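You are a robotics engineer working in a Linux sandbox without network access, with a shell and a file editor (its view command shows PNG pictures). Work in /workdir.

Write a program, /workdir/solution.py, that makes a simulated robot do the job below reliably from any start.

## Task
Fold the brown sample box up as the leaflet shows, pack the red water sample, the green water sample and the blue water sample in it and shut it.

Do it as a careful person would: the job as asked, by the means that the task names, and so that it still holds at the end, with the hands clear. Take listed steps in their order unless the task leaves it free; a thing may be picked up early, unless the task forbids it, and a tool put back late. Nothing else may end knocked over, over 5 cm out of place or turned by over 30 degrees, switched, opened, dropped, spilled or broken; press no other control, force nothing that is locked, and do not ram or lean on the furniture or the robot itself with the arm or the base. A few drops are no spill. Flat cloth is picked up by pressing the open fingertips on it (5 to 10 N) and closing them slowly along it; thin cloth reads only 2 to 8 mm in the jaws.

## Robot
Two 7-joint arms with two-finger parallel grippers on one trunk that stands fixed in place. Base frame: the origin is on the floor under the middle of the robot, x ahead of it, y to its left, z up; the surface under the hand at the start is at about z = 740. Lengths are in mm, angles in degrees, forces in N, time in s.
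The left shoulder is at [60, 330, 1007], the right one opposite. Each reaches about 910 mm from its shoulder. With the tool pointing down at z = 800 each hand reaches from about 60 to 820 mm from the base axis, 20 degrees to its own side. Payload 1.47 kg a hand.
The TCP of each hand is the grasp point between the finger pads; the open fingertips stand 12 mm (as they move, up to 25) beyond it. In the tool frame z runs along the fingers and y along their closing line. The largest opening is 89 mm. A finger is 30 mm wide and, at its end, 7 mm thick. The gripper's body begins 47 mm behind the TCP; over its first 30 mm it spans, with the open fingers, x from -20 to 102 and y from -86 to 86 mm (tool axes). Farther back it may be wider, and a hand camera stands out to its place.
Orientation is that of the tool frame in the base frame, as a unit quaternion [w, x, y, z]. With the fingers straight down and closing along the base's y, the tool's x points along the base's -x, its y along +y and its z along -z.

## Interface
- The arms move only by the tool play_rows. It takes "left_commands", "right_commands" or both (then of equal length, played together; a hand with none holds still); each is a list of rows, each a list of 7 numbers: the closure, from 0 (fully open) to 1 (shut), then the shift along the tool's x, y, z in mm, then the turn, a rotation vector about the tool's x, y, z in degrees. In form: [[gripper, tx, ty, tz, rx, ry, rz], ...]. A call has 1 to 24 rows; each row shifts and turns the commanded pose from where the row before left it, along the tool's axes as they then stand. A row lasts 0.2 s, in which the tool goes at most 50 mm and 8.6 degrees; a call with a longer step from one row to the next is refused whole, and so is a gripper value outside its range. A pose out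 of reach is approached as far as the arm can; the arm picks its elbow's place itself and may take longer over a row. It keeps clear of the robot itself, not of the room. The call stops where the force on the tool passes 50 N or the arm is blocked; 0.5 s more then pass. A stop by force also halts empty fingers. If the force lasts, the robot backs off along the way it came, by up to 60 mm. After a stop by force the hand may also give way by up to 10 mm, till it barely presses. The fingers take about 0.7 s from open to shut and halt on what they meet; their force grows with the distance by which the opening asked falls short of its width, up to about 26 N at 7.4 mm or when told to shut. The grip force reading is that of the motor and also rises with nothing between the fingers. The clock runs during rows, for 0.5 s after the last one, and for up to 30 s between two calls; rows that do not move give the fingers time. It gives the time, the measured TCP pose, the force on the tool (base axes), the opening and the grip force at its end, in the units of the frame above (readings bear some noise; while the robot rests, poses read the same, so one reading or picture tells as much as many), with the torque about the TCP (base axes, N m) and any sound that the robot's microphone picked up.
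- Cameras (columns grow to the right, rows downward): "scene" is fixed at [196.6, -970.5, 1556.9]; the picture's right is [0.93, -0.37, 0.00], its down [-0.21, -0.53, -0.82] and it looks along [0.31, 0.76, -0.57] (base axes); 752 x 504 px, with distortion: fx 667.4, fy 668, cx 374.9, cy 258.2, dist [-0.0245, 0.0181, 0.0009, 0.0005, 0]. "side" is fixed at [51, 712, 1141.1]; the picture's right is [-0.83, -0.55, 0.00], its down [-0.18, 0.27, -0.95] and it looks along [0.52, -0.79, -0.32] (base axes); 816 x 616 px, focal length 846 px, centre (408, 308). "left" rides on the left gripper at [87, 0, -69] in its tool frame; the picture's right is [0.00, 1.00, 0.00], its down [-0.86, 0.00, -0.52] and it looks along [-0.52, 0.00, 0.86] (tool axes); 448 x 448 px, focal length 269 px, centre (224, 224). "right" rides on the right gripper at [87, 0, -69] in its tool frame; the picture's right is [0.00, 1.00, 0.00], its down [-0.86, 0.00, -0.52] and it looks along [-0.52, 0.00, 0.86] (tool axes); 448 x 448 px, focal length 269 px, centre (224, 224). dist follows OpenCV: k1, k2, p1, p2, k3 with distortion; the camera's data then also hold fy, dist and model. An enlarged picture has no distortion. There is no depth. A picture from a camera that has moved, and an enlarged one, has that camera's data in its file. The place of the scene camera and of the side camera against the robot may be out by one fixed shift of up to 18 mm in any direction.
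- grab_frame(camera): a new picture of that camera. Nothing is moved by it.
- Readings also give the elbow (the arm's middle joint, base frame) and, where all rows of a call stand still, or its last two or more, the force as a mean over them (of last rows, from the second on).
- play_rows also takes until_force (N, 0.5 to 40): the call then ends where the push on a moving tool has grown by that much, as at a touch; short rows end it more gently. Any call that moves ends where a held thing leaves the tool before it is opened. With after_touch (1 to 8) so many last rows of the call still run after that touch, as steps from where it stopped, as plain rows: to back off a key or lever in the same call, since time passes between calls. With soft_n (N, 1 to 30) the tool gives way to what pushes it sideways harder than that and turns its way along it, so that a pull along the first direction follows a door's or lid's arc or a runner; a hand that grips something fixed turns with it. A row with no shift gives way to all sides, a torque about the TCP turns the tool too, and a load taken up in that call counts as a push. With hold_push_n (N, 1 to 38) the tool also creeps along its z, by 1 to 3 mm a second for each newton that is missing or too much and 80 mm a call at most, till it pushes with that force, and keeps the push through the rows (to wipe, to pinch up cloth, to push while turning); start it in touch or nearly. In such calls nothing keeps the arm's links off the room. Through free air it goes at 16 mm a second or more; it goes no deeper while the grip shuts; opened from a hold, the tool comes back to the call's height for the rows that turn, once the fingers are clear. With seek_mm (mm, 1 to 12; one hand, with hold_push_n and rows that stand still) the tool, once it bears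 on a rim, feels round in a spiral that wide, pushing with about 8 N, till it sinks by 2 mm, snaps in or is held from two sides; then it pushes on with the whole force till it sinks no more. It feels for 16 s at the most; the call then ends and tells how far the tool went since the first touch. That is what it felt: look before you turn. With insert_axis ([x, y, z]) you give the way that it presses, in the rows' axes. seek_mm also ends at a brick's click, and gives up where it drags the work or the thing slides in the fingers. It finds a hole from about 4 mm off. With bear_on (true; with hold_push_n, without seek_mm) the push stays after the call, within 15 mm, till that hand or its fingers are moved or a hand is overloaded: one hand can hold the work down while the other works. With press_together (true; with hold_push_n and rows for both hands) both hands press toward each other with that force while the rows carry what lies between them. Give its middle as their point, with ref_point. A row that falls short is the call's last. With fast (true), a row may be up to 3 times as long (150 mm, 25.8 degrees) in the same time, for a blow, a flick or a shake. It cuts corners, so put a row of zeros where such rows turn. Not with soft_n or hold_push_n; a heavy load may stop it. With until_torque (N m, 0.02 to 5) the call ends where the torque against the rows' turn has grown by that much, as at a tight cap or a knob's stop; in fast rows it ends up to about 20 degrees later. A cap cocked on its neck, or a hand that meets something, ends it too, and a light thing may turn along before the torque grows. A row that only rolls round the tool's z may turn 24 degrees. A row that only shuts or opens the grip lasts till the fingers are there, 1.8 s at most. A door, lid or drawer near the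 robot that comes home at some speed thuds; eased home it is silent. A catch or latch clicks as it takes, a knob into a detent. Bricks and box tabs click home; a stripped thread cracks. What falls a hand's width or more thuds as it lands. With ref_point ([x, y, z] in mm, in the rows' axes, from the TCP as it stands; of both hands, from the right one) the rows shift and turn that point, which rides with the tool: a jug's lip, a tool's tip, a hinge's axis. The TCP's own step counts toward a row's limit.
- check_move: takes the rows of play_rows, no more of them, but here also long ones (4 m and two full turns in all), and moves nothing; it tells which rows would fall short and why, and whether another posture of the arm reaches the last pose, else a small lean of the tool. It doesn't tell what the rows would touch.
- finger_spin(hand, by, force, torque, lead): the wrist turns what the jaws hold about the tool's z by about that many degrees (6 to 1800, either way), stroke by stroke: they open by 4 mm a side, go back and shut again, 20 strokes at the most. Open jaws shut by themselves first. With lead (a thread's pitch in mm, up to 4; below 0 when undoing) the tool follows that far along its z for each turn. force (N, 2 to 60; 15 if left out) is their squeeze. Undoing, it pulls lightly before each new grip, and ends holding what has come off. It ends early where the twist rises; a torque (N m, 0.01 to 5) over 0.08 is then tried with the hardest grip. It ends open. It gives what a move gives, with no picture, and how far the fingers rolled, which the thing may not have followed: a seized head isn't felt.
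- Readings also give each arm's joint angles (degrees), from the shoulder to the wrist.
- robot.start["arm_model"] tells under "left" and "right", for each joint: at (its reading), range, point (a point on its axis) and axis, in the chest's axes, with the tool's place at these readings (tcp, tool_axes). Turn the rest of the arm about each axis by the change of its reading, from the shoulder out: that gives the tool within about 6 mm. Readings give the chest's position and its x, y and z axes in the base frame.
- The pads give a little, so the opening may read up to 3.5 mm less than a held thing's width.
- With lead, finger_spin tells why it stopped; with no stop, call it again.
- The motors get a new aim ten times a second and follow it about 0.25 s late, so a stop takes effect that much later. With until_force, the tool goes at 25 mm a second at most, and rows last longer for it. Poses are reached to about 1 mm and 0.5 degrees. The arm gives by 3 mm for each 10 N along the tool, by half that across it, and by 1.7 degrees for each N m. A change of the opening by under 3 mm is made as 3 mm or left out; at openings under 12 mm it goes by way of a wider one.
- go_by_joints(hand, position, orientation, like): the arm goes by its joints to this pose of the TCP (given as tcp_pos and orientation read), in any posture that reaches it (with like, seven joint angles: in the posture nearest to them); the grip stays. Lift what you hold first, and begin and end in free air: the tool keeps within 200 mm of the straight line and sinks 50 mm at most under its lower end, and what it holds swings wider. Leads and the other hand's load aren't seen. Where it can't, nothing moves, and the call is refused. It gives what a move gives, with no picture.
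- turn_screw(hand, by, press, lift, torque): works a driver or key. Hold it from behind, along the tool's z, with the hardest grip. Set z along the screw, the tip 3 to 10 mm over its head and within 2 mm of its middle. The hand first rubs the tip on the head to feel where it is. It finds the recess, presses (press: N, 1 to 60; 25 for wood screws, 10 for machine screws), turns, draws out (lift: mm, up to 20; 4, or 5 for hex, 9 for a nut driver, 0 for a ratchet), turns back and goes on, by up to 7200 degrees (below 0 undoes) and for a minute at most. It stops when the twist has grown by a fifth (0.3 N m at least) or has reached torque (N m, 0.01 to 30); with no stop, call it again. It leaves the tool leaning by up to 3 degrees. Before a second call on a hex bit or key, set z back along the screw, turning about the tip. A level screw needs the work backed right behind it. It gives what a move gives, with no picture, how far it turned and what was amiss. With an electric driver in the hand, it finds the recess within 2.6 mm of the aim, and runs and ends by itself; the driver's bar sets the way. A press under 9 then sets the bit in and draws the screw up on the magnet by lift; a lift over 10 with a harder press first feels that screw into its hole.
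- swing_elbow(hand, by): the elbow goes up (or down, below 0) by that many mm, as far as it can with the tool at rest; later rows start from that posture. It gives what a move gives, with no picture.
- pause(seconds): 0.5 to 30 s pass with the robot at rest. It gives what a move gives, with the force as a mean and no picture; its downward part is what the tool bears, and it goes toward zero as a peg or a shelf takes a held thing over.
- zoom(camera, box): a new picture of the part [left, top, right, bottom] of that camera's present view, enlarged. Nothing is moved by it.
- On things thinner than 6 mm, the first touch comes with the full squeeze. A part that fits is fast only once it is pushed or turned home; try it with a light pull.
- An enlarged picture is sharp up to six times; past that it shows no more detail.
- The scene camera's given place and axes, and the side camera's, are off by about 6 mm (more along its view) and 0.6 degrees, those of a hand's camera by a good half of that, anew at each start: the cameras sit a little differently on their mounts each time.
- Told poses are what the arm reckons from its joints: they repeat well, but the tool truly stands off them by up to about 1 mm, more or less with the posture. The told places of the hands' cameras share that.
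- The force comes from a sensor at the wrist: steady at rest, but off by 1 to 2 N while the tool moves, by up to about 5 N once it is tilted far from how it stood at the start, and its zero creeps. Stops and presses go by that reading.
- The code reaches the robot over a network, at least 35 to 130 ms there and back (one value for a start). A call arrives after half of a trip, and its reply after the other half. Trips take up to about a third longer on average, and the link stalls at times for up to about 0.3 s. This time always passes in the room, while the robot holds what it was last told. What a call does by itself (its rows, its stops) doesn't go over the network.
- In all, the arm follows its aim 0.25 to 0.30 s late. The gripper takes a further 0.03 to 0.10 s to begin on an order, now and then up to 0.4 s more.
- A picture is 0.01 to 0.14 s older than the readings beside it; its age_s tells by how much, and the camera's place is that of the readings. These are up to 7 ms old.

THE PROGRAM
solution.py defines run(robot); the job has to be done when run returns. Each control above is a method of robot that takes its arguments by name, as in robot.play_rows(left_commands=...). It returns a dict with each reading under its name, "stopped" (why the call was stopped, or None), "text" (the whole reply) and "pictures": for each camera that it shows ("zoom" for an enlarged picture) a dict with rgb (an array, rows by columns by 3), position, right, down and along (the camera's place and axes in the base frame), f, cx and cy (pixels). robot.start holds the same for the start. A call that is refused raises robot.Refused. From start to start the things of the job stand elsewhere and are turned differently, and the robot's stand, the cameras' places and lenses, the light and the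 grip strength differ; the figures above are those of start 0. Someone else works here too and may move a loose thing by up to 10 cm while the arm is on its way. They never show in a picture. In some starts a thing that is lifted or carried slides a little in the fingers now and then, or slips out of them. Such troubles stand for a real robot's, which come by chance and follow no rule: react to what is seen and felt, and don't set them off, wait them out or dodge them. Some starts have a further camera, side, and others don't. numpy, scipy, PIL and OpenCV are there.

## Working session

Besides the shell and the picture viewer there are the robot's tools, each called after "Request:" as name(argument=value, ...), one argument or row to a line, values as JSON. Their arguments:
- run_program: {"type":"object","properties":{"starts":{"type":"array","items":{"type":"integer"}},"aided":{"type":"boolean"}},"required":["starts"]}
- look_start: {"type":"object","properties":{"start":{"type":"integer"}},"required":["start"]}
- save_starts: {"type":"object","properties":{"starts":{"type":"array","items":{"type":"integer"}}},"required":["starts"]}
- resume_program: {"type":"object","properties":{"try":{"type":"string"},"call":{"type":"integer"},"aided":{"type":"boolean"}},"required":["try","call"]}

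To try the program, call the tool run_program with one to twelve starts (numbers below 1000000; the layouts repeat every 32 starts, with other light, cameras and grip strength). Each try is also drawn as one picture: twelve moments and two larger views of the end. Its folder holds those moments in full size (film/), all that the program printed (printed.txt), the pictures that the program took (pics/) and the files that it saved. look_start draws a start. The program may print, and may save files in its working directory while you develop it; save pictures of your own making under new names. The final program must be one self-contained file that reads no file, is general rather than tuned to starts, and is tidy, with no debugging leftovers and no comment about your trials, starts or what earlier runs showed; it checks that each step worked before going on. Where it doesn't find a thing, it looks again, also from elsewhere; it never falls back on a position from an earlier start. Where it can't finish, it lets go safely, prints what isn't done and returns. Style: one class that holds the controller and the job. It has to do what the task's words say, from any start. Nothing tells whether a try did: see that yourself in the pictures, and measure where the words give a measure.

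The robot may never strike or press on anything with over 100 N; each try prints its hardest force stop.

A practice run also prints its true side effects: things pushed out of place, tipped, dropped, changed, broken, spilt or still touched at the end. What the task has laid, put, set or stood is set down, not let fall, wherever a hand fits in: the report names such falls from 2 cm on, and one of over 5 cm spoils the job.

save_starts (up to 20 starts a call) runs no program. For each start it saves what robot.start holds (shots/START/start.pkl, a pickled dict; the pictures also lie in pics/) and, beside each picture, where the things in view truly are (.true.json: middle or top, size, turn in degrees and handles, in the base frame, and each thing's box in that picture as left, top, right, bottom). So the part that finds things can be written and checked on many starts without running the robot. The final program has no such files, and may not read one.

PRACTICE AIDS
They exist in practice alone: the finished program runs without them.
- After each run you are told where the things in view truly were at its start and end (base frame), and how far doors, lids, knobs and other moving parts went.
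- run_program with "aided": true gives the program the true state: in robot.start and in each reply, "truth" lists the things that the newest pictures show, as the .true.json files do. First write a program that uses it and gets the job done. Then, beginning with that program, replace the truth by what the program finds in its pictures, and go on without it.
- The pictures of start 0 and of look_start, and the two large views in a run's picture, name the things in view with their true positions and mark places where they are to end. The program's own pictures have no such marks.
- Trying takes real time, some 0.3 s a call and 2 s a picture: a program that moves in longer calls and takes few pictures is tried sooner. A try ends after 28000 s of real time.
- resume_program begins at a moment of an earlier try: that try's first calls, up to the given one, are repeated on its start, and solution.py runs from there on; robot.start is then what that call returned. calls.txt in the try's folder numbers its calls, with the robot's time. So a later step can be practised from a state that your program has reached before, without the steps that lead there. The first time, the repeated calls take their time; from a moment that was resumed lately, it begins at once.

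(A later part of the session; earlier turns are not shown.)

View /tmp/m.png

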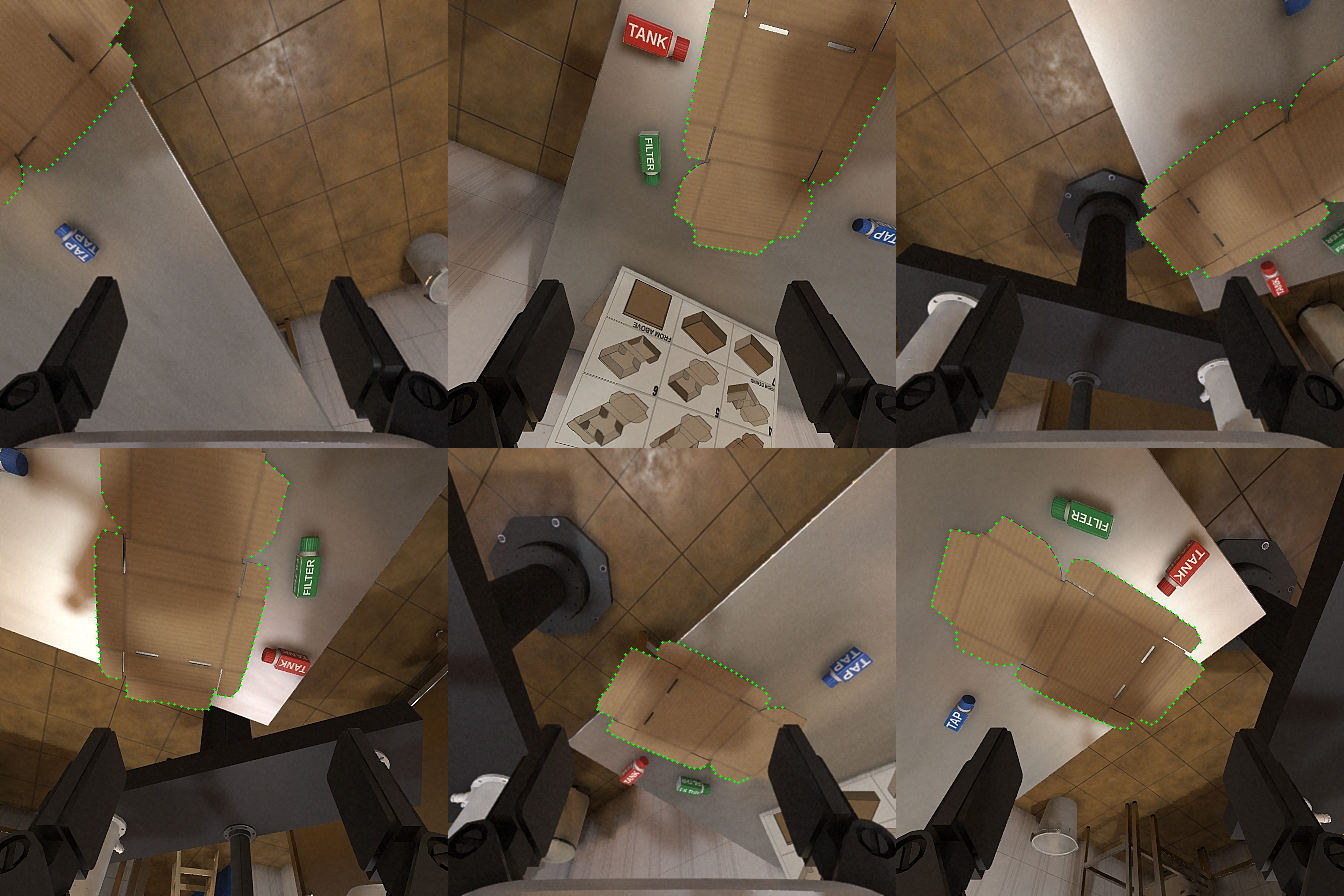

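```bash
cd /workdir && tail -40 runs/061_start55/log.txt; ls runs/061_start55; wc -l src/*.py
```

```text
    super().run()
    ~~~~~~~~~~~^^
  File "solution.py", line 1770, in run
    self.do_job()
    ~~~~~~~~~~~^^
  File "solution.py", line 1751, in do_job
    self.go_on()
    ~~~~~~~~~~^^
  File "solution.py", line 1761, in go_on
    self.insist(f"fold the {name}", lambda: self.fold(name), lambda: self.is_folded(name))
    ~~~~~~~~~~~^^^^^^^^^^^^^^^^^^^^^^^^^^^^^^^^^^^^^^^^^^^^^^^^^^^^^^^^^^^^^^^^^^^^^^^^^^^
  File "solution.py", line 1938, in insist
    super().insist(what, tried, done)
    ~~~~~~~~~~~~~~^^^^^^^^^^^^^^^^^^^
  File "solution.py", line 1739, in insist
    attempt()
    ~~~~~~~^^
  File "solution.py", line 1934, in tried
    attempt()
    ~~~~~~~^^
  File "solution.py", line 1761, in <lambda>
    self.insist(f"fold the {name}", lambda: self.fold(name), lambda: self.is_folded(name))
                                            ~~~~~~~~~^^^^^^
  File "solution.py", line 1685, in fold
    if self.ease(0) <= 2.0:
       ~~~~~~~~~^^^
  File "solution.py", line 1496, in ease
    choice = self.choose_pair(self.step_for(self.todo[index]))
                              ~~~~~~~~~~~~~^^^^^^^^^^^^^^^^^^
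  File "solution.py", line 1010, in step_for
    return {"inner wall": self.crease_inner, "front wall": self.raise_front, "wall top": self.latch_front,
           ~~~~~~~~~~~~~~~~~~~~~~~~~~~~~~~~~~~~~~~~~~~~~~~~~~~~~~~~~~~~~~~~~~~~~~~~~~~~~~~~~~~~~~~~~~~~~~~
            "back wall": self.raise_lid, "lid": self.shut_lid}[name]()
            ~~~~~~~~~~~~~~~~~~~~~~~~~~~~~~~~~~~~~~~~~~~~~~~~~~~~~~~~^^
  File "solution.py", line 1301, in raise_lid
    options.append([*[track[0][:2] + (36.0,), *track[4::4]] * flat, (point + 40 * out, axes, opening),
                     ~~~~~~~~~~~~~~~~~~~~~~~~~~~~~~~~~~~~~~~^~~~~~
TypeError: can't multiply sequence by non-int of type 'numpy.bool'

[422 753s] ## END ['back wall', 'lid']
calls.txt
dev.pkl
film
film.png
log.txt
pics
printed.txt
solution.py
  226 src/00_head.py
  376 src/10_arms.py
   56 src/20_box.py
  331 src/25_see.py
  263 src/30_fold.py
  107 src/40_lid.py
  130 src/50_samples.py
  107 src/60_place.py
  183 src/70_job.py
    4 src/90_run.py
 1783 total
```

```bash
cd /workdir && cat src/00_head.py src/10_arms.py
```

```text
"""Folds the sample box, packs the three water samples and shuts it.

Box frame: origin on the table under the middle of the box's floor, x across the blank, y towards the lid, z up.
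Lengths are in mm, angles in degrees, forces in N.
"""
import itertools
import re
from contextlib import contextmanager, suppress
from types import SimpleNamespace

import cv2
import numpy as np
from scipy import ndimage, optimize
from scipy.spatial import distance
from scipy.spatial.transform import Rotation

HANDS = ("left", "right")
SHOULDERS = {"left": (60.0, 330.0), "right": (60.0, -330.0)}
UP = np.array([0.0, 0.0, 1.0])
TABLE = 740.0
FULL_OPEN = 88.9
FINGER_HALF, FINGER_THICK = 15.0, 7.0
HOLD, BITE, SEAT = 28.0, 9.5, 40.0  # forces: holding the blank, catching an edge, seating the tabs
GIVE_ACROSS, GIVE_ALONG = 0.53, 0.3  # mm that a fingertip yields per newton
ROOMY = 10.0  # the gap between the arms from which on they may move at speed

CARD = 2.6
HALF_X, HALF_Y, WALL = 81.5, 66.5, 43.0
EAR_HINGE = 63.3
LID_HALF, LID_HINGE, FLAP_HINGE = 77.0, 109.6, 232.6
TUCK = 7.0  # how far the flap is pushed beyond its place, for what card and fingers yield
SAMPLE, SAMPLE_LENGTH = 28.0, 75.0
SLOTS = {"red": -45.0, "green": 0.0, "blue": 45.0}
SIDE_GRIP, ANY_GRIP = (0, 180), (0, 90, 180, 270)  # headings of the hand's camera from a held sample's axis
SIDES = {"left": -1, "right": 1}
EARS = [f"{side} {end} ear" for end in ("back", "front") for side in SIDES]
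LOCKED = dict.fromkeys(["front wall", "wall top", "inner wall", "left side", "right side", *EARS], 90.0)  # once the tabs are in

# The steps in their order, named after the panel that they move: the angles at which they leave the creases,
# and the least sum of these angles with which the step counts as done.
FOLDS = {
    **{f"{side} side": ({f"{side} side": 88.0}, 74.0) for side in SIDES},
    **{ear: ({ear: 90.0}, 70.0) for ear in EARS},
    "inner wall": ({"wall top": 12.0, "inner wall": 78.0}, 60.0),
    "front wall": ({"front wall": 51.0, "wall top": 12.0, "inner wall": 78.0}, 105.0),
    "wall top": ({"front wall": 90.0, "wall top": 90.0, "inner wall": 90.0}, 230.0),
    **{f"{side} wing": ({f"{side} wing": 94.0}, 72.0) for side in SIDES},
    "flap": ({"flap": 54.0}, 36.0),
    "back wall": ({"back wall": 49.0, "lid": 23.0}, 52.0),
    "lid": ({"back wall": 88.0, "lid": 94.0}, 170.0),
}

# Places from which the hands look at a spot: how far ahead of it, how far to their own side, and their heading.
VIEWPOINTS = ((-30, 190, 90), (0, 230, 200), (40, 160, 20))


def blank_panels():
    """Each panel's parent, a point on its crease, the way from the crease to its edge, and its outline when flat."""
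    def mirrored(half):
        return half + [(-x, y) for x, y in reversed(half)]

    panels = {
        "floor": (None, (0, 0), (1, 0), mirrored([(81.5, -66.5), (81.5, 66.5)])),
        "front wall": ("floor", (0, -66.5), (0, -1), mirrored([(83, -109.6), (83, -66.5)])),
        "wall top": ("front wall", (0, -109.6), (0, -1), mirrored([(79, -116.5), (79, -109.6)])),
        "inner wall": ("wall top", (0, -116.5), (0, -1),
                       mirrored([(28, -158.5), (28, -161.3), (62, -161.3), (62, -158.5), (76, -158.5), (79, -116.5)])),
        "back wall": ("floor", (0, 66.5), (0, 1), mirrored([(81.5, 66.5), (81.5, 109.6)])),
        "lid": ("back wall", (0, 109.6), (0, 1), mirrored([(77, 109.6), (77, 232.6)])),
        "flap": ("lid", (0, 232.6), (0, 1), mirrored([(72, 232.6), (61, 267)])),
    }
    for name, s in (("left", -1), ("right", 1)):
        for part, parent, crease, out, outline in (
                ("side", "floor", (81.5, 0), (1, 0), [(81.5, -63.3), (124.5, -63.3), (124.5, 63.3), (81.5, 63.3)]),
                ("front ear", name + " side", (103, -63.3), (0, -1),
                 [(84.5, -119.6), (113, -119.6), (123, -100), (123, -63.3), (84.5, -63.3)]),
                ("back ear", name + " side", (103, 63.3), (0, 1),
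                 [(84.5, 63.3), (123, 63.3), (123, 94), (113, 113), (84.5, 113)]),
                ("wing", "lid", (77, 186), (1, 0),
                 [(77, 114), (87, 118.5), (97, 128.5), (107.5, 144), (112, 160), (112, 213), (77, 226)])):
            panels[f"{name} {part}"] = (parent, (s * crease[0], crease[1]), (s * out[0], out[1]),
                                        [(s * x, y) for x, y in outline[::s]])
    return panels


def rim_points(panels):
    """Points along the outlines of the flat panels: the panel's number, the point and the way the outline runs."""
    rows = []
    for number, (_, _, _, outline) in enumerate(panels.values()):
        corners = np.array(outline, float)
        for a, b in zip(corners, np.roll(corners, -1, axis=0)):
            length = np.linalg.norm(b - a)
            count = int(length / 6)
            rows += [(number, *(a + (b - a) * (k + 0.5) / count), 0, *(b - a) / length, 0) for k in range(count)]
    rows = np.array(rows)
    return rows[:, 0].astype(int), rows[:, 1:4], rows[:, 4:7]


def rim_creases(panels):
    """For each rim point, the number of the panel on whose crease it lies; 0 on a cut edge."""
    creases = np.zeros(len(RIM_PANEL), int)
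    for number, (parent, crease, out, _) in list(enumerate(panels.values()))[1:]:
        creases[np.isin(RIM_PANEL, (number, NAMES.index(parent))) & (np.abs((RIM_POINT[:, :2] - crease) @ out) < 0.1)] = number
    return creases


def panel_chart(panels):
    """The flat blank, a cell a millimetre with the origin at (300, 300): each cell's panel number, or -1."""
    chart = np.full((600, 600), -1, np.int16)
    for number, (_, _, _, outline) in enumerate(panels.values()):
        cv2.fillPoly(chart, [np.int32(np.round(outline)) + 300], number)
    return chart


PANELS = blank_panels()
NAMES = list(PANELS)
RIM_PANEL, RIM_POINT, RIM_WAY = rim_points(PANELS)
RIM_CREASE, CHART = rim_creases(PANELS), panel_chart(PANELS)
# Points round the coloured parts of a lying sample: its label, and the rim of its cap.
SAMPLE_POINTS = np.array([*((x, y, z) for x, z in ((-36, 27.5), (18, 27.5), (18, 0.5), (-16, 0.5)) for y in (-13.5, 13.5)),
                          *((37.5, 11 * np.cos(a), 14 + 11 * np.sin(a)) for a in np.arange(12) * np.pi / 6)])
CELL = 4.0
MAP = np.stack(np.meshgrid(np.arange(120, 1040, CELL), np.arange(-600, 600, CELL)), -1)


class Trouble(Exception):
    """A step that could not be completed."""


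def vec(*values):
    return np.array(values, float)


def unit(v):
    return np.asarray(v, float) / np.linalg.norm(v)


def sin(angle):
    return np.sin(np.radians(angle))


def cos(angle):
    return np.cos(np.radians(angle))


def wrap(angle):
    return (angle + 180.0) % 360.0 - 180.0


def heading(v):
    return float(np.degrees(np.arctan2(v[1], v[0])))


def level(angle):
    return vec(cos(angle), sin(angle), 0.0)


def turn(rotvec):
    return Rotation.from_rotvec(rotvec, degrees=True).as_matrix()


def turn_of(matrix):
    return Rotation.from_matrix(matrix).as_rotvec(degrees=True)


def tool_axes(spin, lean=(0.0, 0.0, 0.0)):
    """Fingers down with the camera towards the heading `spin`, then the wrist leant along the level vector `lean`."""
    x = level(spin)
    return turn(np.cross(UP, lean)) @ np.column_stack([x, np.cross(-UP, x), -UP])


def spin_and_lean(axes):
    side = np.cross(UP, -axes[:, 2])
    size = np.linalg.norm(side)
    tilt = side / size * np.degrees(np.arctan2(size, -axes[2, 2])) if size > 1e-9 else np.zeros(3)
    return heading(turn(-tilt) @ axes[:, 0]), np.cross(tilt, UP)


def tip_reach(opening):
    """How far the fingertips stand beyond the TCP: the fingers swing on 55 mm links."""
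    return np.sqrt(55.0 ** 2 - (opening / 2 - 9.0) ** 2) - 30.0


def grip_pose(point, axes, opening, towards=None):
    """The pose that brings the middle between the tips to `point`, or the pad's end of the finger lying `towards`."""
    offset = axes[:, 2] * tip_reach(opening)
    if towards is not None:
        offset = offset + axes[:, 1] * np.sign(axes[:, 1] @ towards) * opening / 2
    return point - offset, axes, opening


def hand_balls(opening):
    """Balls (x, y, z, radius) in the tool frame that cover the hand."""
    half, tip = opening / 2, tip_reach(opening)
    balls = [(87, 0, -76, 21), (60, 0, -100, 10), (-50, 0, -112, 27), (0, 0, -66, 22), (0, 0, -135, 42),
             (0, 0, -170, 43), (0, 0, -210, 45), (0, 0, -250, 47)]
    for s in (-1, 1):
        balls += [(x, s * (half + 4), tip - 6, 6) for x in (-9, 0, 9)]
        balls += [(x, s * (half + 7), tip - back, 8) for x in (-7, 7) for back in (16, 29)]
        balls += [(0, s * (half + 12), tip - 44, 14), (0, s * (half + 26), tip - 59, 13),
                  (0, s * (44 + 0.66 * half), -50 - 0.2 * half, 13), (0, s * 31, -68, 24), (0, s * 22, -102, 33)]
    return np.array(balls, float)


def pick(image, pixels):
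    """The image's values at fractional (column, row) places; zero outside it."""
    return ndimage.map_coordinates(image, [pixels[..., 1], pixels[..., 0]], order=1)


def slope_of(image):
    return np.stack(np.gradient(image)[::-1], -1)


def gap_between(a, b):
    a, b = a.reshape(-1, 4), b.reshape(-1, 4)
    return float((distance.cdist(a[:, :3], b[:, :3]) - a[:, 3:] - b[:, 3]).min())


def outside(polygon, points):
    """How far level points lie outside a convex polygon."""
    return vec(*(-cv2.pointPolygonTest(polygon, (float(x), float(y)), True) for x, y in points))


class BoxPacker:
    """The controller of both arms, and the job."""

    def __init__(self, robot):
        self.robot, self.reading, self.model = robot, robot.start, robot.start["arm_model"]
        self.chest = vec(*self.reading["chest position"]), np.array(self.reading["chest axes"], float).T
        self.aim = {hand: self.pose(hand) for hand in HANDS}
        self.bearing, self.carrier, self.girth = set(), None, 68.0
        self.table, self.borders, self.leaflet = TABLE, [], None
        self.mounts = {hand: np.zeros(6) for hand in HANDS}
        self.centre, self.yaw, self.angles = vec(500, 0), 0.0, {}
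        self.samples, self.packed, self.unseen = {}, set(), []
        self.todo, self.clicked, self.tab_presses = list(FOLDS), False, 0

    # ---- Arm control. A pose is (TCP, tool axes, opening). ----

    def pose(self, hand):
        w, x, y, z = self.reading[hand + "_orientation"]
        return (vec(*self.reading[hand + "_tcp_pos"]), Rotation.from_quat([x, y, z, w]).as_matrix(),
                float(np.clip(self.reading[hand + "_grip_width"], 0.0, FULL_OPEN)))

    def force(self, hand):
        return vec(*self.reading[hand + "_ft_force"])

    def joints(self, hand):
        return vec(*self.reading[hand + "_joint angles"])

    def resync(self, hand):
        self.aim[hand] = self.pose(hand)[:2] + (self.aim[hand][2],)

    def play(self, tracks, **options):
        """Plays one pose per row for each hand; returns why it was stopped, or None."""
        count = max(map(len, tracks.values()))
        for first in range(0, count, 24):
            commands = {}
            for hand, track in tracks.items():
                rows = []
                for pose in (list(track) + [track[-1]] * (count - len(track)))[first:first + 24]:
                    point, axes, _ = self.aim[hand]
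                    closure = np.clip(1 - pose[2] / FULL_OPEN, 0, 1)
                    rows.append([float(v) for v in (closure, *(axes.T @ (pose[0] - point)), *turn_of(axes.T @ pose[1]))])
                    self.aim[hand] = pose
                commands[hand + "_commands"] = rows
            self.reading = self.robot.play_rows(**commands, **options)
            self.clicked |= bool(re.search(r"^heard.*click", self.reading["text"], re.MULTILINE))
            if self.reading["stopped"]:
                row = re.search(r"row (\d+)", self.reading["stopped"])
                self.rows_done = first + (int(row.group(1)) if row else len(rows))
                for hand, track in tracks.items():
                    self.aim[hand] = self.pose(hand)[:2] + (track[min(self.rows_done, len(track)) - 1][2],)
                return self.reading["stopped"]
        return None

    def stroke(self, hand, track):
        """Plays a track to its end; card may come and go between the fingers on the way."""
        while True:
            track = self.between(self.aim[hand], track[:1]) + list(track[1:])
            stop = self.play({hand: track})
            if stop is None:
                return
            if "held thing" not in stop:
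                raise Trouble(f"the {hand} hand is blocked")
            track = track[min(self.rows_done, len(track) - 1):]

    @staticmethod
    def between(start, goals, step=45.0, degrees=8.0):
        """Rows along straight lines from `start` through the goals."""
        track = []
        for goal in goals:
            shift, rotation = goal[0] - start[0], turn_of(start[1].T @ goal[1])
            count = int(np.ceil(max(np.linalg.norm(shift) / step, np.linalg.norm(rotation) / degrees, 1)))
            for k in np.arange(1, count + 1) / count:
                track.append((start[0] + k * shift, start[1] @ turn(k * rotation), start[2] + k * (goal[2] - start[2])))
            start = goal
        return track

    def move(self, hand, goals, step=45.0):
        self.stroke(hand, self.between(self.aim[hand], goals, step))

    def shifted(self, hand, shift):
        point, axes, opening = self.aim[hand]
        return point + shift, axes, opening

    def set_opening(self, hand, opening):
        self.play({hand: [self.aim[hand][:2] + (opening,)]})

    def wait(self, seconds):
        self.reading = self.robot.pause(seconds=seconds)

    def touch(self, hand, shift, force=3.0, step=2.0):
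        """Moves by up to `shift` until something is felt; tells whether it was."""
        before, way = self.force(hand), unit(shift)
        if self.play({hand: self.between(self.aim[hand], [self.shifted(hand, shift)], step)}, until_force=force) is None:
            return False
        give = GIVE_ALONG if abs(way[2]) > 0.7 else GIVE_ACROSS
        self.aim[hand] = self.shifted(hand, way * give * max(0.0, (before - self.force(hand)) @ way))
        return True

    def bear_down(self, hand, force):
        """Presses straight down from just above a surface and keeps pressing."""
        down = [float(v) for v in -self.aim[hand][1][2]]
        for _ in range(3):
            self.play({hand: [self.aim[hand]] * 5}, hold_push_n=force, bear_on=True, insert_axis=down)
            self.resync(hand)
            self.aim[hand] = self.shifted(hand, -UP * GIVE_ALONG * self.force(hand)[2])
            self.bearing.add(hand)
            if self.force(hand)[2] > 0.7 * force:
                return
        raise Trouble("the holding hand finds nothing to press on")

    def settle(self, hands):
        """In free air the readings show the true commanded pose; tells whether that is where it was meant to be."""
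        there = True
        for hand in hands:
            (point, axes, _), (aim, aim_axes, _) = self.pose(hand), self.aim[hand]
< truncated lines 339-353 >
... vec(*model["point"][k]), unit(model["axis"][k])
            points.append(rotation @ point + shift)
            axes.append(rotation @ axis)
            rotation = rotation @ turn(np.outer(joints[:, k] - model["at"][k], axis))
            shift = points[-1] - rotation @ point
        return (rotation @ vec(*model["tcp"]) + shift, rotation @ np.array(model["tool_axes"]).T,
                np.stack(points, 1), np.stack(axes, 1))

    def inverse(self, hand, poses):
        """Elbow-up joint angles for each pose, the joint points, and a margin that is negative out of reach."""
        goal, goal_axes = np.array([p[0] for p in poses]), np.array([p[1] for p in poses])
        model = self.model[hand]
        shoulder = self.chest[0] + self.chest[1] @ model["point"][0]
        sense = np.sign(model["axis"][0][2])
        wrist = goal - 247.0 * goal_axes[:, :, 2] - shoulder
        bearing = np.degrees(np.arctan2(wrist[:, 1], wrist[:, 0]))
        joints = np.tile(vec(0, 10, 0, 110, 0, 60, 0), (len(poses), 1))
        joints[:, 0] = sense * bearing
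        seed_axes = self.forward(hand, joints)[1]
        roll = np.einsum("nij,ni->nj", seed_axes, goal_axes[:, :, 0])
        joints[:, 6] = sense * np.degrees(np.arctan2(roll[:, 1], roll[:, 0]))
        free = [0, 1, 3, 4, 5, 6]
        for _ in range(18):
            tcp, axes, points, joint_axes = self.forward(hand, joints)
            error = np.hstack([goal - tcp, 200 * np.radians(turn_of(goal_axes @ axes.transpose(0, 2, 1)))])
            jacobian = np.concatenate([np.cross(joint_axes, tcp[:, None] - points), 200 * joint_axes], 2)[:, free]
            normal = jacobian @ jacobian.transpose(0, 2, 1) + 100.0 * np.eye(6)
            change = np.degrees(np.linalg.solve(normal, jacobian @ error[:, :, None])[:, :, 0])
            joints[:, free] += change / np.maximum(1, np.abs(change).max(1, keepdims=True) / 25)
        joints[:, 6] = wrap(joints[:, 6])
        limits = np.array(model["range"])
        margin = np.minimum(joints - limits[:, 0], limits[:, 1] - joints).min(1)
        stretch = np.linalg.norm(points[:, 5] - points[:, 1], axis=1)
        margin = np.min([margin, 636.0 - stretch, 8.0 + 0.7 * np.maximum(joints[:, 5], 0.0)], 0)  # a straight wrist may flip
        miss = np.linalg.norm(error, axis=1)
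        return joints, points, np.where(miss > 3, -10 - miss, margin)

    def arm_balls(self, pose, points=None):
        """Balls in the base frame that cover the hand and, given the joint points, the forearm with room to spare."""
        balls = hand_balls(pose[2])
        balls[:, :3] = balls[:, :3] @ pose[1].T + pose[0]
        if points is None:
            return balls
        along = points[3] - points[5]
        bend = points[3] + 77.0 * unit(np.cross(along, np.cross(points[3] - points[1], along)))
        forearm = [*np.linspace(points[5], bend, 6), points[3]]
        return np.vstack([balls, np.column_stack([forearm, np.full(len(forearm), self.girth)])])

    def arm_at(self, hand, pose):
        return self.arm_balls(pose, self.inverse(hand, [pose])[1][0])

    def rate(self, hand, options, obstacles=None):
        """For each option (a list of poses, entered from above): its margin to the arm's limits and to obstacles,
        and the arm's balls over the first pose and at each pose."""
        height = self.headroom()
        options = [[self.raised(option[0], height), *option] for option in options]
        joints, points, margins = self.inverse(hand, [pose for option in options for pose in option])
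        rated, first = [], 0
        for option in options:
            part = slice(first, first + len(option))
            margin = margins[part].min() if np.ptp(joints[part, 6]) < 200 else -10.0
            first, balls = part.stop, None
            if margin > 0:
                balls = np.array([self.arm_balls(pose, p) for pose, p in zip(option, points[part])])
                margin = min(margin, self.room_gap(balls.reshape(-1, 4)))
            if obstacles is not None and margin > 0:
                margin = min(margin, 4 * gap_between(balls, obstacles))
            rated.append((margin, balls))
        return rated

    def efforts(self, hand, options):
        """A small cost for turning the wrist from where it is to the start of each option."""
        return 0.02 * np.abs(self.inverse(hand, [option[0] for option in options])[0][:, 6] - self.joints(hand)[6])

    def choose_one(self, options, obstacles=(), costs=0.0):
        """The best option for either hand while the other one rests, or None."""
        best = None
        for hand, other in (HANDS, HANDS[::-1]):
            rated = self.rate(hand, options, np.vstack([*obstacles, self.arm_at(other, self.rest_pose(other))]))
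            for index, ((margin, _), cost) in enumerate(zip(rated, self.efforts(hand, options) + costs)):
                score = min(margin, 20.0) - cost
                if margin > 0 and (best is None or score > best.score):
                    best = SimpleNamespace(score=score, hand=hand, index=index)
        return best

    def beside(self, hand, options, other, pose):
        """The margin of each option of a hand while the other one stands at `pose`."""
        obstacle = self.arm_at(other, pose)
        return [min(margin, gap_between(balls, obstacle), 25.0) if margin > 0 else margin
                for margin, balls in self.rate(hand, options)]

    def choose_pair(self, step):
        """The best way to share a step between a working hand and a holding hand, or None."""
        best, obstacles = None, self.box_balls()
        for worker, holder in (HANDS, HANDS[::-1]):
            works = self.rate(worker, step.options)
            if max(margin for margin, _ in works) <= 0:
                continue
            costs = self.efforts(holder, step.holds) - [0.2 * opening for (_, _, opening), in step.holds]
            holds = list(zip(self.rate(holder, step.holds, obstacles), costs))
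            for index, ((work_margin, work_balls), effort) in enumerate(zip(works, self.efforts(worker, step.options))):
                if work_margin > 0 and step.helps:
                    work_margin = min(work_margin, max(self.beside(holder, step.helps[index], worker, step.options[index][-1])))
                for hold, ((hold_margin, hold_balls), hold_effort) in enumerate(holds):
                    margin, cost = min(work_margin, hold_margin, 30.0), effort + hold_effort
                    if margin > 0 and (best is None or margin - cost > best.score):
                        margin = min(margin, gap_between(work_balls[0], hold_balls[0]),
                                     gap_between(work_balls[:step.held and step.held + 1], hold_balls[1]))
                        if margin > 0 and (best is None or margin - cost > best.score):
                            best = SimpleNamespace(score=margin - cost, margin=margin, worker=worker, index=index,
                                                   holder=holder, hold=hold, balls=np.vstack([work_balls, hold_balls]))
        return best

    def room_gap(self, balls):
        """How clear the balls are of the leaflet and the table; low fingertips must have the table under them."""
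        bottoms = balls[:, 2] - balls[:, 3] - self.table
        return min((self.off_leaflet(balls[:, :3]) - balls[:, 3]).min(), 2 * bottoms[balls[:, 3] > 8].min(),
                   2 * self.on_table(balls[bottoms < 9]).min(initial=999.0))

    # ---- Travel through free air. ----

    def raised(self, pose, height):
        """The pose lifted until no part of the hand is lower than `height` over the table."""
        balls = self.arm_balls(pose)
        lift = self.table + height - (balls[:, 2] - balls[:, 3]).min()
        return pose[0] + UP * max(lift, 0.0), pose[1], pose[2]

    def flight(self, hand, stops):
        """Rows through the stops, the wrist turning the way round that its last joint allows."""
        rolls = self.inverse(hand, stops)[0][:, 6]
        rolls[0] += 360 * np.round((self.joints(hand)[6] - rolls[0]) / 360)
        sense = -np.sign(self.model[hand]["axis"][0][2])
        track = []
        for a, b, roll in zip(stops, stops[1:], np.diff(rolls)):
            (spin, lean), (end_spin, end_lean) = spin_and_lean(a[1]), spin_and_lean(b[1])
            change = sense * roll + wrap(end_spin - spin - sense * roll)
            rotation = abs(change) + np.linalg.norm(end_lean - lean)
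            count = int(np.ceil(max(np.linalg.norm(b[0] - a[0]) / 32.0, rotation / 8.2, 1)))
            for k in np.arange(1, count + 1) / count:
                track.append((a[0] + k * (b[0] - a[0]), tool_axes(spin + k * change, lean + k * (end_lean - lean)), b[2]))
        return track

    def rest_pose(self, hand, like=None):
        side = 1 if hand == "left" else -1
        like = like or self.aim[hand]
        point = vec(300, side * 400, self.table + 280)
        bearing = heading(point[:2] - SHOULDERS[hand])
        spin = bearing + np.clip(wrap(spin_and_lean(like[1])[0] - bearing), -140, 140)
        return point, tool_axes(spin), like[2]

    def lift_off(self, hands, height=None):
        """Lifts the hands straight up."""
        tracks, height = {}, height or self.headroom()
        for hand in hands:
            goal = self.raised(self.aim[hand], height)
            if goal[0][2] > self.aim[hand][0][2] + 1:
                ease = [self.shifted(hand, 12 * UP)] if hand in self.bearing else []
                tracks[hand] = self.between(self.aim[hand], ease + [goal])
        if tracks:
            self.play(tracks)
            self.bearing -= set(tracks)
            self.settle(tracks)

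    def plan_flight(self, goals, height):
        """The shortest roomy way, or else the roomiest: the room that the arms have at each row, and the hands' tracks."""
        ways, best = [], None
        for hand in HANDS:
            start, tracks = self.aim[hand], [[self.aim[hand]]]
            if hand in goals:
                detour = vec(370, -250 * SIDES[hand], self.table + 230), *self.rest_pose(hand, goals[hand])[1:]
                routes = [[], [detour], [(detour[0], *start[1:]), detour]]
                tracks = [[start] + [self.raised(pose, height) for pose in self.flight(hand, [start, *route, goals[hand]])]
                          for route in routes]
            ways.append([])
            for track in tracks:
                balls = map(self.arm_balls, track, self.inverse(hand, track)[1])
                rows = [SimpleNamespace(pose=pose, balls=b, room=self.room_gap(b)) for pose, b in zip(track, balls)]
                ways[-1] += [rows[:1] * delay + rows for delay in ((0, 8, 20) if hand in goals else (0,))]
        for pair in sorted(itertools.product(*ways), key=lambda pair: max(map(len, pair))):
            pair = [way + way[-1:] * (max(map(len, pair)) - len(way)) for way in pair]
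            gaps = vec(*(min(gap_between(a.balls, b.balls), a.room, b.room) for a, b in zip(*pair)))
            if best is None or gaps.min() > best[0].min() + 1:
                best = gaps, {hand: [row.pose for row in way] for hand, way in zip(HANDS, pair) if hand in goals}
            if gaps.min() > ROOMY:
                break
        return best

    def draw_apart(self, hands, height):
        """Eases raised hands away from the other arm until all of them have room to rise and to fly."""
        for _ in range(8):
            poses = {hand: self.raised(self.aim[hand], height) if hand in hands else self.aim[hand] for hand in HANDS}
            balls = {hand: self.arm_at(hand, pose) for hand, pose in poses.items()}
            moves = [(gap_between(*balls.values()) + 2, None, None)]
            for hand, other in (HANDS, HANDS[::-1]):
                if hand in hands and poses[hand][0][2] < self.aim[hand][0][2] + 5:
                    for shift in 25 * vec(UP, *map(level, range(0, 360, 45))):
                        moved = self.arm_at(hand, self.shifted(hand, shift))
                        moves.append((min(gap_between(moved, balls[other]), self.room_gap(moved)), hand, shift))
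            _, hand, shift = max(moves, key=lambda move: move[0])
            if hand is None or moves[0][0] > 2 * ROOMY:
                break
            self.touch(hand, shift, 12.0, 10.0)
            self.settle([hand])
        self.lift_off(hands, height)

    def travel(self, goals, height=None, gentle=False):
        """Brings the hands over their goals, at least `height` above the table all the way; where room is tight they feel their way."""
        height = height or self.headroom()
        goals = {hand: self.raised(goal, height) for hand, goal in goals.items()}
        for _ in range(3):
            self.lift_off(goals, height)
            gaps, tracks = self.plan_flight(goals, height)
            if gaps.min() < min(ROOMY, gaps[-1] - 3):
                self.draw_apart(goals, height)
                gaps, tracks = self.plan_flight(goals, height)
            for tight, rows in itertools.groupby(range(1, len(gaps)), lambda k: gaps[k - 1:k + 2].min() < ROOMY):
                rows = list(rows)
                if tight or gentle:
                    stop = self.play({hand: self.between(self.aim[hand], [track[k] for k in rows], degrees=8.3) for hand, track in tracks.items()},
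                                     **{"until_force": 12.0} if tight else {})
                else:
                    stop = self.play({hand: [track[k] for k in rows[::-2][::-1]] for hand, track in tracks.items()}, fast=True)
                if stop:
                    raise Trouble(stop)
            if self.settle(goals):
                return
            if not self.untwist(goals):
                self.raise_elbows()
        self.girth += 8.0
        raise Trouble("a hand does not get to its place")

    def raise_elbows(self):
        """The arms let their elbows drift sideways, whereas the plans count on raised ones."""
        for hand in HANDS:
            drift = self.inverse(hand, [self.pose(hand)])[1][0, 3] - self.reading[hand + "_elbow"]
            if np.linalg.norm(drift) > 70 and drift[2] > 5:
                self.reading = self.robot.swing_elbow(hand=hand, by=float(drift[2]))

    def untwist(self, hands):
        """Returns an arm that has wound up its wrist or shoulder to the planned posture; tells whether one had."""
        twisted = [hand for hand in hands if np.abs(self.joints(hand) - self.inverse(hand, [self.pose(hand)])[0][0]).max() > 48]
        self.lift_off(twisted, self.headroom() + 90)
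        for hand in twisted:
            rest = self.rest_pose(hand)
            x, y, z, w = Rotation.from_matrix(rest[1]).as_quat().tolist()
            with suppress(self.robot.Refused):
                self.reading = self.robot.go_by_joints(hand=hand, position=rest[0].tolist(), orientation=[w, x, y, z],
                                                       like=self.inverse(hand, [rest])[0][0].tolist())
            self.resync(hand)
        return bool(twisted)
```

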